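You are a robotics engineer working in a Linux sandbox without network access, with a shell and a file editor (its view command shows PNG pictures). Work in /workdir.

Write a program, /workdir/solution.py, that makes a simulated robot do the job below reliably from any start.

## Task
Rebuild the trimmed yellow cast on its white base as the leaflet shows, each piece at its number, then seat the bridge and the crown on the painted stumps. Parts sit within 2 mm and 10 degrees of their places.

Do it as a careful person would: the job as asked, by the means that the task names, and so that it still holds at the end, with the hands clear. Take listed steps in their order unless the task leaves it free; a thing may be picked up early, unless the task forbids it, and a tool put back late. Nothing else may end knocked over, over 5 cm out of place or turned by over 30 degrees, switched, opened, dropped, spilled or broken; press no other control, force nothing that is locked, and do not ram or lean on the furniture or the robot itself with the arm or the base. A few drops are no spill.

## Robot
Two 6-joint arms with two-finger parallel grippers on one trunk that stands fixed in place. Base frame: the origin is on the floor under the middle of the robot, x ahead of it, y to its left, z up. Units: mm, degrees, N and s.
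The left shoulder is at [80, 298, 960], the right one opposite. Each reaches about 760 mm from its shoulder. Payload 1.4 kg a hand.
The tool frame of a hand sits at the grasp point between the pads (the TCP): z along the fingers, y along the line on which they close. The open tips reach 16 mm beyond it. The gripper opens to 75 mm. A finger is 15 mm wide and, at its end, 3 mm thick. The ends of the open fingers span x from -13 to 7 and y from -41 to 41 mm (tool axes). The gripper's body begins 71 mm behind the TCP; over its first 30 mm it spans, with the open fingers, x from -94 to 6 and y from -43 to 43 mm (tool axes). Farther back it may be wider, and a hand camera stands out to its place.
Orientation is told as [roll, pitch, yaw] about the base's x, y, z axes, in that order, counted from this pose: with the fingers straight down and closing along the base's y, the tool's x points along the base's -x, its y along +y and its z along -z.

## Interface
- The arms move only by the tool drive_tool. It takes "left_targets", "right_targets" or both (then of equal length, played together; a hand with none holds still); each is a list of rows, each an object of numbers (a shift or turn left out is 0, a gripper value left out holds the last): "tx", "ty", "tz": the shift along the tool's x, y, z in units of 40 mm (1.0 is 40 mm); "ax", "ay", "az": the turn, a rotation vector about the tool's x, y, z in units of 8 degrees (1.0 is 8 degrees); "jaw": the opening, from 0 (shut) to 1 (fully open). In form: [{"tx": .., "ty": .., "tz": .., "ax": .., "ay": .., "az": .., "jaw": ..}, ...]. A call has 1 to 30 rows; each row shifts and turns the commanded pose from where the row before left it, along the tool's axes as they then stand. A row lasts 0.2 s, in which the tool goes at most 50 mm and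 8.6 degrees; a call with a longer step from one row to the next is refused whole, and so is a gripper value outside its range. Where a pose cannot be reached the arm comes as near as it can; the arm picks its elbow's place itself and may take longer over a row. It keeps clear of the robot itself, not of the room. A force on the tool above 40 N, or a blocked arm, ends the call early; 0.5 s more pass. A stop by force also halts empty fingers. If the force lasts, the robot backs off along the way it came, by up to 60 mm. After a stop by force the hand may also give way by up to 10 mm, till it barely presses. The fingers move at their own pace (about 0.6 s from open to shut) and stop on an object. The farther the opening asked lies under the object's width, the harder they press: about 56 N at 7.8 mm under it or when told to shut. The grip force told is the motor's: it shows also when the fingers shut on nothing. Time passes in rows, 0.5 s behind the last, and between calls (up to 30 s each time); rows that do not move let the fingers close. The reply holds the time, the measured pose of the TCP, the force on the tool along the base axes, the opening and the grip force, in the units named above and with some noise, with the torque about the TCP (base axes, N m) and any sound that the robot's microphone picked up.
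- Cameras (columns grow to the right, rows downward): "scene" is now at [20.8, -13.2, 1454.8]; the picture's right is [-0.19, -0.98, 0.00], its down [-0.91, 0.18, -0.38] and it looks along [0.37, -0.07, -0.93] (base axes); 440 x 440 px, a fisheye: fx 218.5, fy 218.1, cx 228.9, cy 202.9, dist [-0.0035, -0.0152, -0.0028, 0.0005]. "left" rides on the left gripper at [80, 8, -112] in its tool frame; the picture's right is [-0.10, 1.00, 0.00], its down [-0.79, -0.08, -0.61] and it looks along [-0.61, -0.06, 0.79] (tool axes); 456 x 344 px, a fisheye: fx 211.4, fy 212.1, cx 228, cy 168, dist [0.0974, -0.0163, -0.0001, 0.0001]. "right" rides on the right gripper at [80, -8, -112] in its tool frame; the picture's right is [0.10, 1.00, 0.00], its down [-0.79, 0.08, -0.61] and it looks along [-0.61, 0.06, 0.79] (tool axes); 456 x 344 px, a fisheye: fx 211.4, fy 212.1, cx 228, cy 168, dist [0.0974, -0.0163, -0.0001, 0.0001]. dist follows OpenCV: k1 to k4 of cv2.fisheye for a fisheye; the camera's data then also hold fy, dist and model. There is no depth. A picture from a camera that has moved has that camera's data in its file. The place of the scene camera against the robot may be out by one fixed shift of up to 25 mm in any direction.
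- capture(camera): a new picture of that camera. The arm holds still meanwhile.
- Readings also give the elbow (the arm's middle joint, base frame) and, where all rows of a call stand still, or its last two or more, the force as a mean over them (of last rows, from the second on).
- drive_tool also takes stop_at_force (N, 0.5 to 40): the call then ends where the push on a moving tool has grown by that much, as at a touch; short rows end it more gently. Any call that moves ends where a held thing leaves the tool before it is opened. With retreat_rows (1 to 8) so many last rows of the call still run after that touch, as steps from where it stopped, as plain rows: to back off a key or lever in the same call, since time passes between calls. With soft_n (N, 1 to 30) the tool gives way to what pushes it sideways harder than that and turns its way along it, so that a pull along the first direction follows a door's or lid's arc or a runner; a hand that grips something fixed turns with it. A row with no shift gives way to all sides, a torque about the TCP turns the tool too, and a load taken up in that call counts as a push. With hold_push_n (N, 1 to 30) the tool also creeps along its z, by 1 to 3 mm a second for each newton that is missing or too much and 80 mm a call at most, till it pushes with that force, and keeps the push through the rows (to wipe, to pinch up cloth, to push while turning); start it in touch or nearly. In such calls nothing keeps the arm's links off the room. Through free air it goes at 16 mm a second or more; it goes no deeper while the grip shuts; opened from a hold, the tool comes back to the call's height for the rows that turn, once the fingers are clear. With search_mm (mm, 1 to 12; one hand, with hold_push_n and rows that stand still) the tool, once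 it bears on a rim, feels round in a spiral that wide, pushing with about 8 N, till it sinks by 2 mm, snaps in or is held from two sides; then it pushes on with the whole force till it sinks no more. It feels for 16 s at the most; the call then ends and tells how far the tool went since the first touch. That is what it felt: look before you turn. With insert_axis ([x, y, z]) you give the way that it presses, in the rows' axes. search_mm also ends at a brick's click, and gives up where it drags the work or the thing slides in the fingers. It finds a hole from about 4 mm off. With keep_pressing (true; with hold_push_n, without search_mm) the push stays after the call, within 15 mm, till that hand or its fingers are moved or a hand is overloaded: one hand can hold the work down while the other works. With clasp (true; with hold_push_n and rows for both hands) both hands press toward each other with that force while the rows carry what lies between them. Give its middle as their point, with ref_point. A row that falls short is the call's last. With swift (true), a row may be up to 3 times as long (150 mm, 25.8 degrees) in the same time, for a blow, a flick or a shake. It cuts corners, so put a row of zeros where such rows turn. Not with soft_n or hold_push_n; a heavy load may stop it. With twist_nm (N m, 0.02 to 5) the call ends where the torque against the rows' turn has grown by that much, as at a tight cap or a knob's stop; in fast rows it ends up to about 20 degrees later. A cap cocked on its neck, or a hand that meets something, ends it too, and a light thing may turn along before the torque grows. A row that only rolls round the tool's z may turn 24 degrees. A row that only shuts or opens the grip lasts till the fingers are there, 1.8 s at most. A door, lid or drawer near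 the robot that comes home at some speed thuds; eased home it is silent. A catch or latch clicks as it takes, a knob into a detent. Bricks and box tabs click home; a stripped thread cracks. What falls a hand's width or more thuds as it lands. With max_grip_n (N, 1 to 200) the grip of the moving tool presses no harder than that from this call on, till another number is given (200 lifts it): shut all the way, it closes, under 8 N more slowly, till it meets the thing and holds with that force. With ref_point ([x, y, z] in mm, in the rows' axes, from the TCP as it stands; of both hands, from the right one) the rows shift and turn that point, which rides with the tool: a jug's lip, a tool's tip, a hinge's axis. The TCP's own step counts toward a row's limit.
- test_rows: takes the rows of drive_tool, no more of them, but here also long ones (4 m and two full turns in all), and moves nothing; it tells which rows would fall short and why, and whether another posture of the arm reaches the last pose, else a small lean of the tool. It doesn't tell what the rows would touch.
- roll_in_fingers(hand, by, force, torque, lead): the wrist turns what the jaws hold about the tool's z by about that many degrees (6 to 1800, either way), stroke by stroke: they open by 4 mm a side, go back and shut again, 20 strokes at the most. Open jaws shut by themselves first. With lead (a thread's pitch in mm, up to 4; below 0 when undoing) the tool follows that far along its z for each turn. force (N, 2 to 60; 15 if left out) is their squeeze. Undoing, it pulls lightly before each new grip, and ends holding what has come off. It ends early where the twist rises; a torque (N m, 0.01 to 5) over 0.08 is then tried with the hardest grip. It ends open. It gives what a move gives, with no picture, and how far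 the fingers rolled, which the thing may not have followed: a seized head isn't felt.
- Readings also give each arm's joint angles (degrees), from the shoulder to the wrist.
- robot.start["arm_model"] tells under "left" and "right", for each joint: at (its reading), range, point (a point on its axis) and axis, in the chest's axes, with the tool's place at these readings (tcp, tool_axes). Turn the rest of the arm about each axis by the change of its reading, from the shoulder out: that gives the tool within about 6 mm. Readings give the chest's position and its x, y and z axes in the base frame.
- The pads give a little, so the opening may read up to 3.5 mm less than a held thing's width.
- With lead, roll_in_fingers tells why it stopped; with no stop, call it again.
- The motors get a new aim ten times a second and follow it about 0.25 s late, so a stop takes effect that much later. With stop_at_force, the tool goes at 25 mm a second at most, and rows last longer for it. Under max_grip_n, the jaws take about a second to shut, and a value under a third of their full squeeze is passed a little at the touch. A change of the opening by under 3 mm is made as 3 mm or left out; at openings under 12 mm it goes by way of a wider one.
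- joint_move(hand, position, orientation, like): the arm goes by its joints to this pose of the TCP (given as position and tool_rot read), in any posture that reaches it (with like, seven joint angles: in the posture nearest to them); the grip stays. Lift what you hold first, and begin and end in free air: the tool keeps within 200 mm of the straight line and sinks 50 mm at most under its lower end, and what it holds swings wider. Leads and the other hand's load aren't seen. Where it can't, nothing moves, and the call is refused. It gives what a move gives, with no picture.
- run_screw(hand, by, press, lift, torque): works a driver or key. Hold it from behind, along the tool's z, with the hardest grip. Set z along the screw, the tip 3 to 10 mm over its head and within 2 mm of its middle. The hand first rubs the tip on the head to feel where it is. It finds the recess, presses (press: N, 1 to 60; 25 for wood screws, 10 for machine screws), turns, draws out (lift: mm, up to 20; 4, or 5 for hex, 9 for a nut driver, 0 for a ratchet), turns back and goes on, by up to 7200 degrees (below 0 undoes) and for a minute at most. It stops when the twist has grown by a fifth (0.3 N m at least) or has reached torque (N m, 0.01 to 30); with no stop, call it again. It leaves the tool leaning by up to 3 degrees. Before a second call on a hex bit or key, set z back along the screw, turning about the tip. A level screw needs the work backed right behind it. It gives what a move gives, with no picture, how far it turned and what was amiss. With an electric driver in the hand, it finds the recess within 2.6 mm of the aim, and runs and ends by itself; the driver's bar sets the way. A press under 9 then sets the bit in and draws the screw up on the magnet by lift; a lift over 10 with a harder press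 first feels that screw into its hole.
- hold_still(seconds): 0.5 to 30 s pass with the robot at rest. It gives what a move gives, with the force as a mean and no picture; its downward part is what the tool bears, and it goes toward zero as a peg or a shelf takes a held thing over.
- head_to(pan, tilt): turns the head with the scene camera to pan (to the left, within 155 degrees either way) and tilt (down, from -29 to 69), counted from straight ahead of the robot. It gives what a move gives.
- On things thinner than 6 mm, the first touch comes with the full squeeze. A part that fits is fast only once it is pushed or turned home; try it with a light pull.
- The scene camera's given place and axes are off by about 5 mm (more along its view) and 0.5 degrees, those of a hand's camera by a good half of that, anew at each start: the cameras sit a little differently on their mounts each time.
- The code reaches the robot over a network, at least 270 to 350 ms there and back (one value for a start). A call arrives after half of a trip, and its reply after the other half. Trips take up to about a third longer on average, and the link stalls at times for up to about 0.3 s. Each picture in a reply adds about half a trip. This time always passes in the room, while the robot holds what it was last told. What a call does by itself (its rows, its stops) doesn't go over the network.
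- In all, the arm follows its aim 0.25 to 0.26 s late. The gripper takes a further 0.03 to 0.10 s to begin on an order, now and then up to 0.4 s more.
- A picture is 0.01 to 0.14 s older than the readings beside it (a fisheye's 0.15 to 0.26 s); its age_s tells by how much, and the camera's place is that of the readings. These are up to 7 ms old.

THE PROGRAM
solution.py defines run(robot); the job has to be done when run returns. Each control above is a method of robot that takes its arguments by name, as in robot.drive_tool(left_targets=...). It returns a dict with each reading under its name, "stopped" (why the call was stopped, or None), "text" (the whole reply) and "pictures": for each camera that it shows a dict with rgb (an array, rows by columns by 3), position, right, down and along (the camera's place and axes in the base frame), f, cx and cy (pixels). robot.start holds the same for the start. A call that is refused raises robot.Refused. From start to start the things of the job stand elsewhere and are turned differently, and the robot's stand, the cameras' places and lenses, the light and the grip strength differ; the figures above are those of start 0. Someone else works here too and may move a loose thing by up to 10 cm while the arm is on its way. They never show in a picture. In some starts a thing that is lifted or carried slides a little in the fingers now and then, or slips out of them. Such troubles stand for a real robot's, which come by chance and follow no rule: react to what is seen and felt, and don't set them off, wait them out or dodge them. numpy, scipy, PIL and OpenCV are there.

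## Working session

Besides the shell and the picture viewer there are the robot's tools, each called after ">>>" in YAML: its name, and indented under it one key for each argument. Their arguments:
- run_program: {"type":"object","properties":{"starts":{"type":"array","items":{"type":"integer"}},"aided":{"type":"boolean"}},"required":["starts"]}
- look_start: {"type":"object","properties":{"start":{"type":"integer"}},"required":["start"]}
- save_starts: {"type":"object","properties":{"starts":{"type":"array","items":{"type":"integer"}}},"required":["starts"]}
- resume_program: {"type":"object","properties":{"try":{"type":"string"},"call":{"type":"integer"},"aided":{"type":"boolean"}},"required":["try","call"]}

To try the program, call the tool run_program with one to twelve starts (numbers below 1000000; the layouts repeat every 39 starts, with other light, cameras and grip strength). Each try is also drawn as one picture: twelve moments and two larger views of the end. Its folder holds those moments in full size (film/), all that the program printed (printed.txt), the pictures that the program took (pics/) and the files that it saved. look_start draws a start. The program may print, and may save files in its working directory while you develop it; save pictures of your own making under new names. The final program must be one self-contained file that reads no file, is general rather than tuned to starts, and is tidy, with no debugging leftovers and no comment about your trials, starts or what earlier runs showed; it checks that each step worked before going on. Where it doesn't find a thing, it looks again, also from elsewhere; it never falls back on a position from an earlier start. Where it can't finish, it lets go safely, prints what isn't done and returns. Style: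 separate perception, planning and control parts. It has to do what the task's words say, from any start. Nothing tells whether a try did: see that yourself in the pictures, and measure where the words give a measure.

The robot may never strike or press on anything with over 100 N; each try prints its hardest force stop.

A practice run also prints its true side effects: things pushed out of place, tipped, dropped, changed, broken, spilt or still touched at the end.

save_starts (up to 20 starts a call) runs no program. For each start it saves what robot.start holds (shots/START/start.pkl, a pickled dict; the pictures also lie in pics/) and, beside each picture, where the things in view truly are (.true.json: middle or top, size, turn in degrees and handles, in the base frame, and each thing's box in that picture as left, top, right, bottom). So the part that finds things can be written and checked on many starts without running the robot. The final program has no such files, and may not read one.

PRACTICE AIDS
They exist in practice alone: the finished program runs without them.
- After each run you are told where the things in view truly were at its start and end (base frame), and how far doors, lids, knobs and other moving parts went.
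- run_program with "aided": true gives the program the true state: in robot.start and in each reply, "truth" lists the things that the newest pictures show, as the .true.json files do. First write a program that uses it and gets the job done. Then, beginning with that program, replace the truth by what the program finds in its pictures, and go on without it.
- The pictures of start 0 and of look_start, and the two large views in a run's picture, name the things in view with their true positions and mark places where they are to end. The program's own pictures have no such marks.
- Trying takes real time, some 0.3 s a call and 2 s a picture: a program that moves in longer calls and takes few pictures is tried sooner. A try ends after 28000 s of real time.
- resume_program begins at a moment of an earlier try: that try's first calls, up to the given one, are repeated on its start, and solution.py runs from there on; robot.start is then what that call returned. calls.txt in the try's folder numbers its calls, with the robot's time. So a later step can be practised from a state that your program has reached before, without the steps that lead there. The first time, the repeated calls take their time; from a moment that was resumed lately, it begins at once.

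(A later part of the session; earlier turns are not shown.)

```bash
cd /workdir && wc -l src/*.py && cat src/10_kinematics.py src/60_arm.py
```

```text
   177 src/00_geometry.py
    78 src/10_kinematics.py
   237 src/20_models.py
   269 src/30_tracking.py
    94 src/35_finding.py
    91 src/40_calibration.py
   282 src/45_survey.py
    69 src/47_following.py
   113 src/50_room.py
    99 src/55_routes.py
   307 src/57_grips.py
   207 src/60_arm.py
   268 src/70_job.py
   373 src/75_handling.py
   139 src/80_run.py
  2803 total


# ======================================================================================
# The arms: six joints, in degrees, from the shoulder out.
# ======================================================================================

FINGERS_DOWN = make_pose(np.diag([-1.0, 1.0, -1.0]))


def rotations(axis, radians):
    """A stack of rotation matrices about the x (0), y (1) or z (2) axis."""
    i, j = (axis + 1) % 3, (axis + 2) % 3
    stack = np.zeros(np.shape(radians) + (3, 3))
    stack[..., axis, axis] = 1
    stack[..., i, i] = stack[..., j, j] = np.cos(radians)
    stack[..., j, i] = np.sin(radians)
    stack[..., i, j] = -stack[..., j, i]
    return stack


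class Kinematics:
    UPPER_ARM, FOREARM, ELBOW_OFFSET, WRIST, SHOULDER_OFFSET = 264.0, 245.0, 60.0, 74.0, 20.0
    WRIST_TO_TOOL = np.array([44.0, 0.0, 166.3])
    LOW = np.array([-140.0, -80.0, 22.0, -85.0, 6.0, -115.0])
    HIGH = np.array([165.0, 112.0, 170.0, 85.0, 174.0, 115.0])

    def __init__(self, hand):
        self.side = 1.0 if hand == "right" else -1.0
        self.root = np.array([60.0, -300.0 * self.side, 960.0])

    def chain(self, joints):
        """The shoulder, the elbow, the forearm's end, the wrist and the tool's pose."""
        q = np.radians(np.moveaxis(np.asarray(joints, float), -1, 0))
        swing = rotations(2, self.side * q[0])
        fore = q[1] + q[2] - np.pi / 2
        hand = swing @ rotations(1, fore + q[3] - np.pi / 2)
        shoulder = self.root + swing @ [self.SHOULDER_OFFSET, 0, 0]
        elbow = shoulder + swing @ rotations(1, q[1]) @ [0, 0, self.UPPER_ARM]
        end = elbow + swing @ rotations(1, fore) @ [self.FOREARM, 0, self.ELBOW_OFFSET]
        wrist = end + hand @ [0, 0, -self.WRIST]
        pose = np.zeros(wrist.shape[:-1] + (4, 4))
        pose[..., :3, :3] = (hand @ rotations(0, -self.side * (q[4] - np.pi / 2))
                             @ rotations(2, -self.side * q[5]) @ FINGERS_DOWN[:3, :3])
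        pose[..., :3, 3] = wrist + pose[..., :3, :3] @ self.WRIST_TO_TOOL
        pose[..., 3, 3] = 1
        return shoulder, elbow, end, wrist, pose

    def forward(self, joints):
        return self.chain(joints)[-1]

    def solve(self, poses):
        """The joints for tool poses; out of reach, the elbow's angle is under its limit."""
        axes = poses[..., :3, :3]
        wrist = poses[..., :3, 3] - axes @ self.WRIST_TO_TOOL - self.root
        swing = np.arctan2(wrist[..., 1], wrist[..., 0])
        local = rotations(2, -swing) @ axes @ FINGERS_DOWN[:3, :3]
        pitch = np.arctan2(local[..., 0, 2], local[..., 2, 2])
        roll = -np.arcsin(np.clip(local[..., 1, 2], -1, 1))
        spin = np.arctan2(local[..., 1, 0], local[..., 1, 1])
        out = np.hypot(wrist[..., 0], wrist[..., 1]) - self.SHOULDER_OFFSET + self.WRIST * np.sin(pitch)
        up = wrist[..., 2] + self.WRIST * np.cos(pitch)
        upper, fore = self.UPPER_ARM, np.hypot(self.FOREARM, self.ELBOW_OFFSET)
        bend = np.arccos(np.clip((out ** 2 + up ** 2 - upper ** 2 - fore ** 2) / (2 * upper * fore), -1, 1))
        lift = np.arctan2(out, up) - np.arctan2(fore * np.sin(bend), upper + fore * np.cos(bend))
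        elbow = bend + np.arctan2(self.ELBOW_OFFSET, self.FOREARM)
        return np.degrees(np.stack([self.side * swing, lift, elbow, pitch - lift - elbow + np.pi,
                                    np.pi / 2 - self.side * roll, -self.side * spin], -1))

    def margin(self, joints):
        """How many degrees the tightest joint has left."""
        return np.minimum(joints - self.LOW, self.HIGH - joints).min(-1)

    def jacobian(self, joints, tool_point=(0, 0, 0)):
        """The shift (mm) of a point of the tool and its turn (degrees) for a degree of each joint."""
        poses = self.forward(joints + np.vstack([np.zeros(6), 0.01 * np.eye(6)]))
        points = poses[:, :3, :3] @ np.asarray(tool_point, float) + poses[:, :3, 3]
        turns = Rotation.from_matrix(poses[1:, :3, :3] @ poses[0, :3, :3].T).as_rotvec(degrees=True)
        return np.c_[points[1:] - points[0], turns].T / 0.01


# ======================================================================================
# Control: one arm.
# ======================================================================================

class Arm:
    """Moves an arm along paths of joints, making up for their softness, friction and play."""

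    STIFFNESS = np.array([80, 80, 80, 10, 10, 10.0])
    LAG = np.array([0.30, 0.72, 0.62, 0.55, 0.42, 0.40])
    SAG = np.array([0.0, 0.12, 0.08, -0.03, 0.0, 0.0])
    PLAY = np.array([0.24, 0.0, 0.0, 0.0, 0.05, 0.04])
    LEAST_STEP = np.array([0.18, 0.35, 0.40, 0.40, 0.32, 0.22])
    SCATTER = np.array([0.16, 0.17, 0.22, 0.17, 0.14, 0.12])

    def __init__(self, robot, hand):
        self.robot, self.hand = robot, hand
        self.calibration = Calibration(hand)
        self.kinematics = self.calibration.kinematics
        self.jaw = 1.0
        self.joints = None
        self.discords = []
        self._read(robot.start)
        self.command = self.kinematics.forward(self.motors)

    def _read(self, reply, passed=()):
        """Takes the motors' angles; the joints trail them through their play."""
        axes = Rotation.from_euler("xyz", reply[self.hand + "_tool_rot"], degrees=True).as_matrix()
        self.motors = self.kinematics.solve(make_pose(axes @ FINGERS_DOWN[:3, :3], reply[self.hand + "_position"]))
        joints = self.motors if self.joints is None else self.joints
        for command in passed:
            joints = np.clip(joints, command - self.LAG - self.PLAY, command + self.LAG + self.PLAY)
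        self.joints = np.clip(joints, self.motors - self.PLAY, self.motors + self.PLAY)
        self.opening = reply[self.hand + "_width"]
        self.reply = reply

    @property
    def tool(self):
        return self.calibration.tool(self.joints)

    @property
    def relaxed(self):
        """The command under which no joint is pulled from where it is."""
        return self.motors - self.SAG

    def reset_command(self):
        """Makes the commanded pose known again, by commanding the pose that is read."""
        command = self.kinematics.forward(self.relaxed)
        angles = Rotation.from_matrix(command[:3, :3] @ FINGERS_DOWN[:3, :3]).as_euler("xyz", degrees=True)
        try:
            self._read(self.robot.joint_move(hand=self.hand, position=command[:3, 3].tolist(), orientation=angles.tolist()))
        except self.robot.Refused:
            say('REFUSED', self.motors.round()) #DEV
            if np.abs(self.kinematics.solve(self.command) - self.motors).max() < 2:
                return
        self.command = command

    def look(self):
        """Takes a picture. Its camera's place, less its steady offset from the readings, tells where the arm has settled."""
        picture = Picture(self.robot.capture(camera=self.hand)["pictures"][self.hand], self.calibration.white)
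        tool = picture.camera @ inverse(self.calibration.nominal_mount)
        self.discords.append((self.kinematics.forward(self.motors) - tool)[:3, 3])
        motors = self.kinematics.solve(shift(*np.median(self.discords[-15:], 0)) @ tool)
        self.motors, self.joints = motors, np.clip(self.joints, motors - self.PLAY, motors + self.PLAY)
        picture.joints, picture.opening = self.joints, self.opening
        picture.camera = self.calibration.camera(self.joints)
        return picture

    def send(self, commands, **options):
        """Plays commanded joints, a row each, or more where the step is too long."""
        poses = [self.command]
        for pose in self.kinematics.forward(np.asarray(commands)):
            count = int(np.max(np.divide(separation(poses[-1], pose), (48, 8.2)))) + 1
            poses += [between(poses[-1], pose, (k + 1) / count) for k in range(count)]
        for first in range(0, len(poses) - 1, 30):
            batch, rows = poses[first:first + 31], []
            for last, pose in zip(batch, batch[1:]):
                twist = to_twist(inverse(last) @ pose)
                steps = np.r_[twist[:3] / 40, np.degrees(twist[3:]) / 8].tolist()
                rows.append(dict(zip(("tx", "ty", "tz", "ax", "ay", "az"), steps), jaw=self.jaw))
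            was = self.motors #DEV
            reply = self.robot.drive_tool(**{self.hand + "_targets": rows}, **options)
            self._read(reply, () if reply["stopped"] else self.kinematics.solve(np.array(batch)))
            self.command = batch[-1]
            note(kind='send', hand=self.hand, by=sys._getframe(1).f_code.co_name, was=was, now=self.motors, commands=self.kinematics.solve(np.array(batch))) #DEV
            if 'short' in reply['text']: say('SHORT', reply['text'][reply['text'].index('short')-60:][:160]) #DEV
            if reply["stopped"]:
                self.reset_command()
                raise Trouble("the %s arm was stopped: %s" % (self.hand, reply["stopped"]))

    def led(self, path):
        """The commands that draw the joints along a path, and the one that lets them rest at its end."""
        steps = np.diff(np.vstack([self.joints, path]), axis=0)
        share = np.abs(steps).max(1, keepdims=True) / (np.abs(steps).max(1).sum() + 1e-9)
        ways = np.tanh((steps / (share + 1e-9) / 0.2) ** 3)
        ends = path[-1] + self.PLAY * ways[-1] + (self.motors - self.joints) * (1 - np.abs(ways[-1]))
        return list(path + (self.LAG + self.PLAY) * ways + (self.motors - self.joints) * (1 - np.abs(ways)) - self.SAG), ends - self.SAG

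    def paced(self, waypoints, speed):
        """Rows along straight stretches of joints, starting and ending gently; speed is in mm a row."""
        corners = np.vstack([self.joints, waypoints])
        fine = np.vstack([np.linspace(a, b, 12, endpoint=False) for a, b in zip(corners, corners[1:])] + [corners[-1:]])
        poses = self.kinematics.forward(fine)
        moves = np.linalg.norm(np.diff(poses[:, :3, 3], axis=0), axis=1)
        turns = Rotation.from_matrix(poses[1:, :3, :3] @ poses[:-1, :3, :3].transpose(0, 2, 1)).magnitude()
        way = np.r_[0, np.cumsum(np.maximum(moves / speed, np.degrees(turns) / min(7.0, speed / 3)) + 1e-9)]
        count = int(np.ceil(way[-1])) + 2
        pace = np.minimum(1, np.minimum(np.arange(1, count + 1), np.arange(count, 0, -1)) / 3)
        marks = np.cumsum(pace) / pace.sum() * way[-1]
        return np.array([np.interp(marks, way, column) for column in fine.T]).T

    def glide(self, waypoints, speed=38, rest=1):
        if np.abs(self.kinematics.solve(self.command) - self.motors).max() > 7:
            self.reset_command()
        commands, end = self.led(self.paced(np.atleast_2d(waypoints), speed))
        self.send(commands + commands[-1:] + [end] * rest)

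    def line_to(self, pose):
        return self.calibration.joints_for(np.array([between(self.tool, pose, f) for f in np.linspace(0, 1, 7)[1:]]))

    def slide(self, pose, speed=8):
        """Moves the tool straight to a pose, as far as the joints allow."""
        self.glide(np.clip(self.line_to(pose), self.kinematics.LOW, self.kinematics.HIGH), speed)

    def rise(self, height, speed=7):
        self.slide(shift(0, 0, height) @ self.tool, speed)

    def relax(self):
        self.send([self.relaxed])

    def lower(self, pose):
        """Lowers the tool gently to about a pose, until it bears on something. Returns whether it does."""
        self.slide(shift(0, 0, -2) @ pose, 4)
        while self.tool[2, 3] > pose[2, 3] - 12:
            height = self.tool[2, 3]
            self.slide(make_pose(pose[:3, :3], (*pose[:2, 3], height - 5)), 4)
            note(kind='lower',z=height-pose[2,3],moved=height-self.tool[2,3]) #DEV
            if height - self.tool[2, 3] < 1.8:
                return True
        return False

    def set_fingers(self, opening, rows=3, **options):
        self.jaw = float(np.clip(opening / FULL_OPENING, 0, 1))
        self.send([self.kinematics.solve(self.command)] * rows, **options)

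    def jacobian(self, point):
        return self.kinematics.jacobian(self.joints + self.calibration.offsets(self.joints), point)

    def load(self, force, point):
        """What to add to a command so that a point of the tool pushes down with a force (N)."""
        return np.degrees(np.degrees(self.jacobian(point)[2]) / 1000 * -force / self.STIFFNESS)

    def miss(self, pose, point):
        """The shift (mm) and the turn (degrees) that a point of the tool lacks to be at a pose."""
        change = change_between(self.tool @ shift(*point), pose @ shift(*point))
        return np.r_[change[:3], np.degrees(change[3:])]

    def small_step(self, change, point, weights, moving=(0, 0, 0, 0, 0, 0)):
        """The joints' step that best gives a point of the tool a small shift (mm) and turn (degrees).

        A joint either sticks or slips by some tenths of a degree, so only those move that help,
        besides those that are moving anyway. The first joint has too much play to be of use.
        """
        jacobian, wanted = np.asarray(weights)[:, None] * self.jacobian(point), np.asarray(weights) * change
        best = (np.inf, np.zeros(6))
        for chosen in itertools.product((False,), *[(False, True)] * 5):
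            chosen = np.logical_or(chosen, moving)
            columns, step = jacobian[:, chosen], np.zeros(6)
            step[chosen] = np.linalg.solve(columns.T @ columns + 0.05 * np.eye(chosen.sum()), columns.T @ wanted)
            doubt = np.hypot(0.7 * self.SCATTER, np.maximum(self.LEAST_STEP - np.abs(step), 0)) * (chosen & ~np.array(moving, bool))
            spread = jacobian * doubt * np.array([1, 1, 0 if any(moving) else 1, 1, 1, 1])[:, None]
            cost = ((wanted - jacobian @ step) ** 2).sum() + (spread ** 2).sum()
            if cost < best[0]:
                best = (cost, step)
        return best[1]

    def stepped(self, step):
        """The commands that draw the joints by a small step, and that let them rest there."""
        way = np.sign(step)
        rest = np.where(way == 0, self.motors, self.joints + step + self.PLAY * way) - self.SAG
        return rest + self.LAG * way, rest

    def nudge(self, change, point, weights):
        """One small step toward a shift and a turn of a point of the tool."""
        drawn, rest = self.stepped(self.small_step(change, point, weights))
        self.send([(self.relaxed + drawn) / 2] + [drawn] * 3 + [rest])

    def peck(self, change, point, bearing):
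        """Moves a point of the tool over a surface and sets it down with a light push; the shoulder does the lifting."""
        shoulder = np.eye(6)[1]
        step = self.small_step(change, point, (1, 1, 3, 0.25, 0.25, 0.25), shoulder)
        up = shoulder / self.jacobian(point)[2, 1]
        lead = np.sign(up) * self.LAG
        drawn, rest = self.stepped(step * (1 - shoulder))
        landing = rest + step * shoulder - lead
        rows = [self.relaxed + 2 * up + lead] * 2 if bearing else []
        high = step * shoulder + 2 * up + lead if bearing else 0
        self.send(rows + [drawn + high] * 2 + [rest + high] + [landing - 1.5 * up] * 2
                  + [landing + self.load(force, point) for force in (1.5, 3, 3, 3)])

    def press(self, force, point, shake=1.0):
        """Pushes down at a point of the tool, and shakes the wrist a little so that nothing jams."""
        pushing = self.relaxed + self.load(force, point)
        sways = [(0, 0, 0, *shake * size * np.array([np.cos(a), np.sin(a), np.cos(2 * a)]))
                 for a, size in zip(np.arange(8) * np.pi / 2, (1, 1, 1, 1, 0.7, 0.7, 0.4, 0.4))]
        self.send([(self.relaxed + pushing) / 2, pushing] + [pushing + sway for sway in sways] + [pushing])
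```

```bash
cd /workdir && cat src/75_handling.py
```

```text
# ======================================================================================
# Control: picking parts up, putting them down and seating them.
# ======================================================================================

@dataclass
class Hold:
    """A part in a hand: the grip that was meant, its pose in the tool's frame, and the opening that was read on it."""
    arm: Arm
    part: Part
    grip: np.ndarray
    pose: np.ndarray
    opening: float
    doubt: float

    @property
    def load(self):
        return apply(self.pose, self.part.hull)

    @property
    def foot(self):
        """The middle of the part's lower end, in the tool's frame."""
        return apply(self.pose, (0, 0, -self.part.foot))

    def tool_for(self, pose):
        return pose @ inverse(self.pose)


class Aim:
    """How far a held part's foot may truly be from where it is seen, given where it came to bear.

    Places are in the seat's frame, with z the height over being home. The sight of the foot errs
    mostly along the line of sight, and a little to the near side; a landing beside the hole tells
    by how much. Now and then the part has also slid unseen.
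    """

    def __init__(self, part, sight, doubt):
        self.entry, self.window = part.entry, 1.0 if part.foot else 0.75
        random, count = np.random.default_rng(0), 12000
        errors = random.normal(size=(count, 1)) * doubt * sight + random.normal(size=(count, 3)) * (0.5, 0.5, 0.4)
        kind = random.random((count, 1))
        slides = random.normal((0, 0, -1.5), (1.2, 0.6, 2.0), (count, 3))
        self.errors = 1.3 * sight + errors * np.where(kind < 0.2, 2.0, 1.0) + slides * (kind > 0.9)
        self.belief = np.ones(count) / count
        self.lead = np.zeros(2)

    @property
    def place(self):
        """Where the foot had best be seen as it meets the hole."""
        marks = np.arange(-6, 6.1, 0.2)
        chances = ndimage.gaussian_filter(np.histogram2d(*-self.errors[:, :2].T, marks, weights=self.belief)[0], 3)
        cell = np.unravel_index(chances.argmax(), chances.shape)
        return np.r_[marks[list(cell)] + 0.1, self.entry - self.belief @ self.errors[:, 2]]

    def weigh(self, seen):
        """The belief after the foot was seen to bear somewhere."""
        true = seen + self.errors
        over = np.exp(-(np.linalg.norm(true[:, :2], axis=1) / (self.window + 0.15)) ** 4)
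        height = true[:, 2] - self.entry
        on_top = np.exp(-0.5 * (height / 0.5) ** 2) / 1.25
        sunk = ((height < 0) & (true[:, 2] > -0.8)) / (self.entry + 0.8)
        belief = self.belief * (over * (0.75 * sunk + 0.25 * on_top) + (1 - over) * (0.8 * on_top + 0.02 * sunk)
                                + 0.02 * (height > 0) + 1e-4)
        return belief / belief.sum()

    def height(self, seen):
        """How high over its home the part likely is."""
        return seen[2] + self.weigh(seen) @ self.errors[:, 2]

    def well_in(self, seen):
        """Whether the part is likely so far in that it can be let go."""
        true = seen + self.errors
        return self.weigh(seen) @ ((np.linalg.norm(true[:, :2], axis=1) < self.window + 0.8) & (true[:, 2] < 0.65 * self.entry)) > 0.65

    def missed(self, seen, aimed):
        self.lead = np.clip(0.8 * self.lead + 0.3 * np.clip(aimed[:2] - seen[:2], -2, 2), -2, 2)
        self.belief = self.weigh(seen)


class Handler(Workplace):
    GRIP_FORCE = 25.0

    def __init__(self, robot):
        super().__init__(robot)
        self.hold = None

    def clear_view(self, arm, find, older=None):
        """A view of a loose part. Where something may be in the way, an older view serves, or else one from higher up."""
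        for _ in range(3 * (find.floor is not None)):
            eye = arm.calibration.camera(arm.joints)[:3, 3]
            if self.room.hidden(lowest_seen(find.part, find.pose, find.floor), eye, find.part) < 3:
                break
            if older is not None:
                return older
            arm.rise(15)
        return replace(self.view(arm, find.part), shaded=True)

    def sight(self, view, find, across, up, yaw=2.0, toppled=False):
        """Fits a loose part that may be off by those spreads, or even have toppled, to a view.

        Returns its find, and its pose as this very view has it.
        """
        if find.floor is None:
            base = self.base_in(view, self.room.base, (find.part.shape, find.pose), 3.5)
            return find, base @ inverse(self.room.base) @ find.pose
        view = self.with_cast(view)
        options = []
        for reach in (0, 3 + 2 * across, 18):
            patch = Patch(find.seen_in(view), find.part.material, middle_of(np.vstack(find.lumps())), reach)
            options.append(refit(find, [view], [patch], across, up, 0.4, 0.3 if find.part is CROWN else yaw))
            seen, fit = max(options, key=lambda item: item[0].score - 0.008 * np.sum((item[0].middle - find.middle) ** 2) / across ** 2)
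            if reach and seen.score > 0.8 and fit.support > 0.45:
                break
        shot(self.active, view, 'sight', [(find.part, fit.pose)], score=seen.score, support=fit.support, d=change_between(find.pose, fit.pose), guess=find, first=yaw>2) #DEV
        if seen.score < 0.55 or fit.support < 0.35 or (toppled and lies_otherwise(seen, view)):
            self.room.lose(find.part, find.middle)
            raise Trouble("the %s is not where it was" % find.part.name)
        self.room.loose[find.part] = seen
        return seen, turned_to(fit.pose, seen.pose, find.part.middle)

    def feel_floor(self, arm, find, tool, width):
        """Touches down beside a part with the open fingers, if there is room, to learn the height of what bears it."""
        if find.floor is None:
            return None
        drop = tip_heights(tool, width) - find.floor
        tool = lifted(tool, -drop)
        body, tips = self.room.clearance(lifted(tool, 4), width + PICK_PLAY, find.part)
        roomy = body > 11 and tips > 1 and arm.kinematics.margin(arm.calibration.joints_for(tool)) > 2
        if not ((roomy or drop < 3) and arm.lower(tool)):
            return None
        off = tip_heights(arm.tool, width) - find.floor + 0.3
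        if off > 8:
            self.room.lose(find.part, find.middle)
            raise Trouble("the fingers do not get down beside the %s" % find.part.name)
        return off

    def pick(self, find, arm, grip):
        """Takes a part with a grip and lifts it clear."""
        part, tool = find.part, find.pose @ grip.poses
        rise = hover_rise(tool, part, find.pose)
        arm.jaw = (grip.widths + PICK_PLAY) / FULL_OPENING
        self.travel(arm, arm.calibration.joints_for(lifted(tool, rise)))
        arm.reset_command()
        view = self.clear_view(arm, find)
        planned, (find, pose) = find, self.sight(view, find, 5, 2.5, 5.0)
        if np.any(np.greater(separation(planned.pose, find.pose), (12, 15))):
            raise Trouble("the %s has been moved" % part.name)

        def goal():
            tool = pose @ grip.poses
            tool = turned_to(tool, arm.tool, PAD_MIDDLE) if separation(tool, arm.tool)[1] < 3.5 else tool
            return tool if find.floor is None else lifted(tool, max(0, find.floor + 0.6 - tip_heights(tool, grip.widths)))

        for _ in range(3):
            arm.slide(lifted(goal(), rise - 10))
            view = self.clear_view(arm, find, view)
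            _, pose = self.sight(view, find, 2.5, 2.0)
            if np.linalg.norm(arm.miss(goal(), PAD_MIDDLE)[:2]) < 3:
                break
        off = self.feel_floor(arm, find, goal(), grip.widths)
        if off is not None:
            find = find.on_floor(find.floor + off, pose, view.camera[:3, 3])
            view = self.clear_view(arm, find, view)
            find, pose = self.sight(view, find, 3, 0.5)
        arm.slide(goal(), 5)
        closing = unit(arm.tool[:3, 1] * [1, 1, 0])
        axes = np.array([closing, np.cross(closing, (0, 0, 1)), (0, 0, 1)])
        allowed = np.array([2.0, 1.4, 1.2] if part in PIECES and lean(find.pose) < 1 else [2.0, 1.2, 0.8])
        for tries in range(9):
            view = self.clear_view(arm, find, view)
            _, pose = self.sight(view, find, *((2.5, 2.0) if off is None else (1.5, 0.6)))
            miss = arm.miss(goal(), PAD_MIDDLE)
            excess = np.abs(axes @ miss[:3] / allowed).max()
            if excess < 1 + 0.15 * tries or tries == 8:
                break
            arm.nudge(miss, PAD_MIDDLE, (1, 1, 1.5, 0.25, 0.25, 0.25))
        if excess > 2.2:
            raise Trouble("the fingers do not get to the %s" % part.name)
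        before = arm.tool #DEV
        arm.set_fingers(0, 7, max_grip_n=self.GRIP_FORCE)
        say('pick', part.name, arm.hand, 'tilt', round(np.degrees(np.arcsin(tool[2, 0]))), 'off', off and round(off, 1), 'tries', tries, (axes@miss[:3]).round(1), 'w', round(grip.widths, 1), arm.opening, 'sc %.2f' % find.score, 'sank', fmt(change_between(before, arm.tool))[:3]) #DEV
        self.room.lose(part, find.middle)
        if not -4 < arm.opening - grip.widths < 1.5:
            raise Trouble("the fingers do not hold the %s as meant" % part.name)
        self.hold = Hold(arm, part, grip.poses, squared(inverse(arm.tool) @ pose, grip.poses), arm.opening, 2.5 if off is None else 1.2)
        arm.rise(13, 4)
        arm.rise(24 - 10 * (not find.racked))
        self.hold.pose = self.watch_hold(self.view(arm))

    def watch_hold(self, view, cast=None):
        """Checks the held part in a view. Returns its pose in the tool's frame."""
        hold = self.hold
        if hold.arm.opening < hold.opening - 3.5:
            raise Trouble("the %s has left the fingers" % hold.part.name)
        bodies = [] if cast is None else [(cast_shape(tuple(self.room.seated)), cast)]
        local = in_frame(replace(view, shaded=True), hold.arm.tool, bodies)
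        fit, score, slid = track_held(local, hold.part, hold.pose, -hold.arm.tool[2, :3])
        shot(hold.arm, view, 'held', [(hold.part, hold.arm.tool @ fit.pose)], cast=cast, seated=list(self.room.seated), score=score, support=fit.support, held=hold.pose, d=change_between(hold.pose, fit.pose)) #DEV
        if slid:
            say('slid', fmt(change_between(hold.pose, fit.pose))) #DEV
            hold.pose, hold.doubt = fit.pose, 2.5
        return fit.pose

    def let_go(self, play):
        """Eases the grip off so that nothing is flung, opens the fingers by some play, and draws them up."""
        hold, self.hold = self.hold, None
        hold.arm.relax()
        hold.arm.set_fingers(0, 5, max_grip_n=2)
        note(kind='eased', was=hold.opening, now=hold.arm.opening, force=hold.arm.reply[hold.arm.hand + '_grip_force']) #DEV
        hold.arm.set_fingers(hold.opening + 2.5, 4)
        hold.arm.set_fingers(hold.opening + 1 + play, max_grip_n=self.GRIP_FORCE)
        hold.arm.rise(hover_rise(hold.arm.tool, hold.part, hold.arm.tool @ hold.pose))

    def put_down(self, pose):
        """Sets the held part on the bench at a pose, and takes the hand's weight off it before letting go."""
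        hold, arm = self.hold, self.hold.arm
        rest, pose = pose, poised(hold.part, pose)
        self.travel(arm, arm.calibration.joints_for(lifted(hold.tool_for(pose), 28)), hold.load)
        arm.reset_command()
        self.watch_hold(self.view(arm))
        hold.pose = squared(hold.pose, hold.grip)
        arm.slide(lifted(hold.tool_for(pose), 7))
        if not arm.lower(hold.tool_for(shift(*(arm.tool @ hold.pose - pose)[:2, 3], 0) @ pose)):
            raise Trouble("the %s does not meet the bench" % hold.part.name)
        point = hold.load[apply(arm.tool, hold.load)[:, 2].argmin()]
        free = lifted(turned_to(arm.tool, hold.tool_for(pose), point), 1.3)
        for tries in range(6):
            miss = arm.miss(free, point)
            if abs(miss[2]) < 0.9 + 0.1 * tries and np.linalg.norm(miss[3:5]) < 0.6 + 0.1 * tries:
                break
            arm.nudge(miss, point, (0.1, 0.1, 1, 1, 1, 0.1))
        find = Find(hold.part, rest).moved_to(arm.tool @ hold.pose)
        say('put', round(lean(pose)), tries, fmt(change_between(pose, arm.tool @ hold.pose)), miss[2].round(1)) #DEV
        self.let_go(PICK_PLAY - 2)
        self.room.loose[find.part] = find
        self.room.map_heights()
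        self.sight(self.clear_view(arm, find), find, 3, 2.5, 5.0, toppled=True)

    def base_in(self, view, guess, body, play):
        """The base's pose as a view has it, in which one more body may hide it."""
        fit = follow_base(in_frame(view, np.eye(4), [body]), guess, self.room.seated, play)
        note(kind='base', support=fit.support, evidence=fit.evidence, d=change_between(guess, fit.pose)) #DEV
        if fit.support < 0.5:
            shot(self.active, view, 'lost', [], cast=guess, seated=list(self.room.seated), support=fit.support) #DEV
            raise BaseMoved("the base is not where it was")
        return fit.pose

    def watch_seat(self, base, play=2.5):
        """Looks at the held part and the base. Returns the base's pose as this view has it, and the part's in the tool."""
        hold, view = self.hold, self.view(self.hold.arm)
        base = self.base_in(view, base, (hold.part.shape, hold.arm.tool @ hold.pose), play)
        return base, self.watch_hold(view, base)

    def approach_seat(self, beside):
        """Brings the held part to just over a place beside its seat. Returns what watch_seat does."""
        hold, arm, part = self.hold, self.hold.arm, self.hold.part
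        hover = Planner.SEAT_HOVER + part.foot - part.seat[2, 3]
        over = self.room.base @ part.seat @ shift(*beside, hover)
        self.travel(arm, arm.calibration.joints_for(hold.tool_for(over)), hold.load)
        arm.reset_command()
        base, held = self.watch_seat(self.room.base, 4.0)
        if separation(base, self.room.base)[0] > 6:
            self.room.base = shift(*base[:2, 3], BENCH + BASE_HEIGHT) @ turn("z", heading(base))
        for height in (part.entry + 13, part.entry + 4):
            for _ in range(3):
                before, goal = hold.pose, part.seat @ shift(*beside, height)
                arm.slide(base @ goal @ inverse(held), 6)
                base, held = self.watch_seat(base)
                miss = arm.miss(base @ goal @ inverse(held), hold.foot)
                if np.linalg.norm(miss[:2]) < 3 and np.linalg.norm(miss[3:]) < 2.5 and hold.pose is before:
                    break
        return base, held

    def insert(self):
        """Touches the held part down beside its seat, pecks it in and presses it home."""
        hold, arm, part = self.hold, self.hold.arm, self.hold.part
        beside = landing_beside(part, self.room.seated)
        base, held = self.approach_seat(beside)

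        def seen():
            return apply(inverse(base @ part.seat) @ arm.tool @ held, (0, 0, -part.foot)) + [0, 0, part.foot]

        sight = unit((inverse(base @ part.seat) @ arm.tool)[:3, :3] @ (hold.foot - arm.calibration.mount[:3, 3]))
        aim, aimed, bearing, pose = Aim(part, sight, hold.doubt), np.r_[beside, part.entry], False, hold.pose
        line = '' #DEV
        first = base
        for _ in range(12):
            if np.any(np.greater(separation(first, base), 5)):
                break
            arm.peck(arm.miss(base @ part.seat @ shift(*aimed + [*aim.lead, 0]) @ inverse(held), hold.foot), hold.foot, bearing)
            base, held = self.watch_seat(base)
            if hold.pose is not pose:
                aim, pose = Aim(part, sight, hold.doubt), hold.pose
            bearing = True
            line += ' %s' % seen().round(1) #DEV
            if aim.height(seen()) < part.entry - 1.0:
                for force in (6, 11, 16):
                    before = seen()[2]
                    arm.press(force, hold.foot)
                    base, held = self.watch_seat(base)
                    line += ' P%s' % seen().round(1) #DEV
                    if force > 6 and (aim.height(seen()) < 0.8 or before - seen()[2] < 0.4):
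                        break
                if aim.well_in(seen()):
                    say('in', line, 'aim', aim.place.round(1), 'h %.1f' % aim.height(seen()), fmt(to_twist(inverse(base @ part.seat) @ arm.tool @ held))[3:]) #DEV
                    return self.let_go(RELEASE_PLAY - 1)
                aim.missed(seen(), seen())
                arm.relax()
                arm.rise(aim.place[2] + 3 - seen()[2], 4)
                base, held = self.watch_seat(base)
                bearing = False
            else:
                aim.missed(seen(), aimed)
            aimed = aim.place
        say('out', line) #DEV
        raise Stuck("the %s does not go in" % part.name)

    def side_view(self, part, others=()):
        """A near, low view of a part's seat, from another side than the other views."""
        seat = self.room.base @ part.seat
        point = apply(seat, (0, 0, 4))
        sides = [unit(view.camera[:3, 3] - point) for view in others]
        view = self.close_view(point, lambda d: 2 * np.abs(d[..., 2] - 0.5) + 0.7 * np.maximum(0.7 + d @ seat[:3, 1], 0)
                               + sum(2 * np.maximum(d @ side - 0.5, 0) for side in sides))
        if view is None:
            raise Trouble("no arm can look at the seat of the %s" % part.name)
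        return view

    def push_home(self, part):
        """Presses on top of a part in its seat with the shut fingers."""
        room, corners = self.room, part.shape.corners
        top = np.r_[0, 0, corners[np.linalg.norm(corners[:, :2], axis=1) < 6, 2].max()]
        tools = upright_tool(*(a.ravel() for a in np.meshgrid(np.arange(0, 360, 15), np.arange(-40, 21, 8))))
        points = np.c_[np.clip(-40 * tools[:, 2, 0], -5, 6), np.zeros(len(tools)), np.full(len(tools), 16.0)]
        tools[:, :3, 3] = apply(room.base @ part.seat, top) - np.einsum("nij,nj->ni", tools[:, :3, :3], points)
        costs = reach_costs([arm.calibration for arm in self.arms], tools, (0, 25)) + 2 * (1 + tools[:, 2, 2])
        add_crowding(room, part, costs, tools, np.zeros(len(tools)), -0.5, 2.5)
        index, best = np.unravel_index(costs.argmin(), costs.shape)
        if not np.isfinite(costs[index, best]):
            raise Trouble("no hand can press on the %s" % part.name)
        arm, tool, base = self.arms[index], inverse(room.base) @ tools[best], room.base
        arm.jaw = 0.0
        self.travel(arm, arm.calibration.joints_for(lifted(base @ tool, 25)))
        arm.reset_command()
        for height in (12, 7):
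            base = follow_base(self.view(arm), base, set_in_order(room.seated + [part]), 3).pose
            arm.slide(lifted(base @ tool, height))
        if arm.lower(base @ tool):
            arm.press(12, points[best], 0.6)
            arm.relax()
        arm.rise(25)

    def check_seat(self, part):
        """Makes sure that a part sits right, pressing it home if it is high; else it counts as loose again."""
        room, views, pushes = self.room, [], 0
        while True:
            views.append(self.side_view(part, views))
            offset, score = fit_seated(views, room.base, part, room.seated)
            shot(self.active, views[-1], 'check', [(part, room.base @ part.seat @ offset)], cast=room.base, seated=list(room.seated), score=score, d=to_twist(offset)) #DEV
            say('check', fmt(to_twist(offset))[2:], round(score, 2)) #DEV
            if sits_right(offset, score, 1.8 if pushes else 1.1):
                room.seated = set_in_order(room.seated + [part])
                return
            if len(views) > 1:
                if not sits_right(offset, score, part.entry - 1, 15) or pushes == 2:
                    break
                self.push_home(part)
                views, pushes = [], pushes + 1
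        room.seated = [other for other in room.seated if other is not part]
        room.lose(part, (room.base @ part.seat)[:3, 3])
        if sits_right(offset, score, np.inf, 180):
            room.loose[part] = Find(part, room.base @ part.seat @ offset, floor=None)
```

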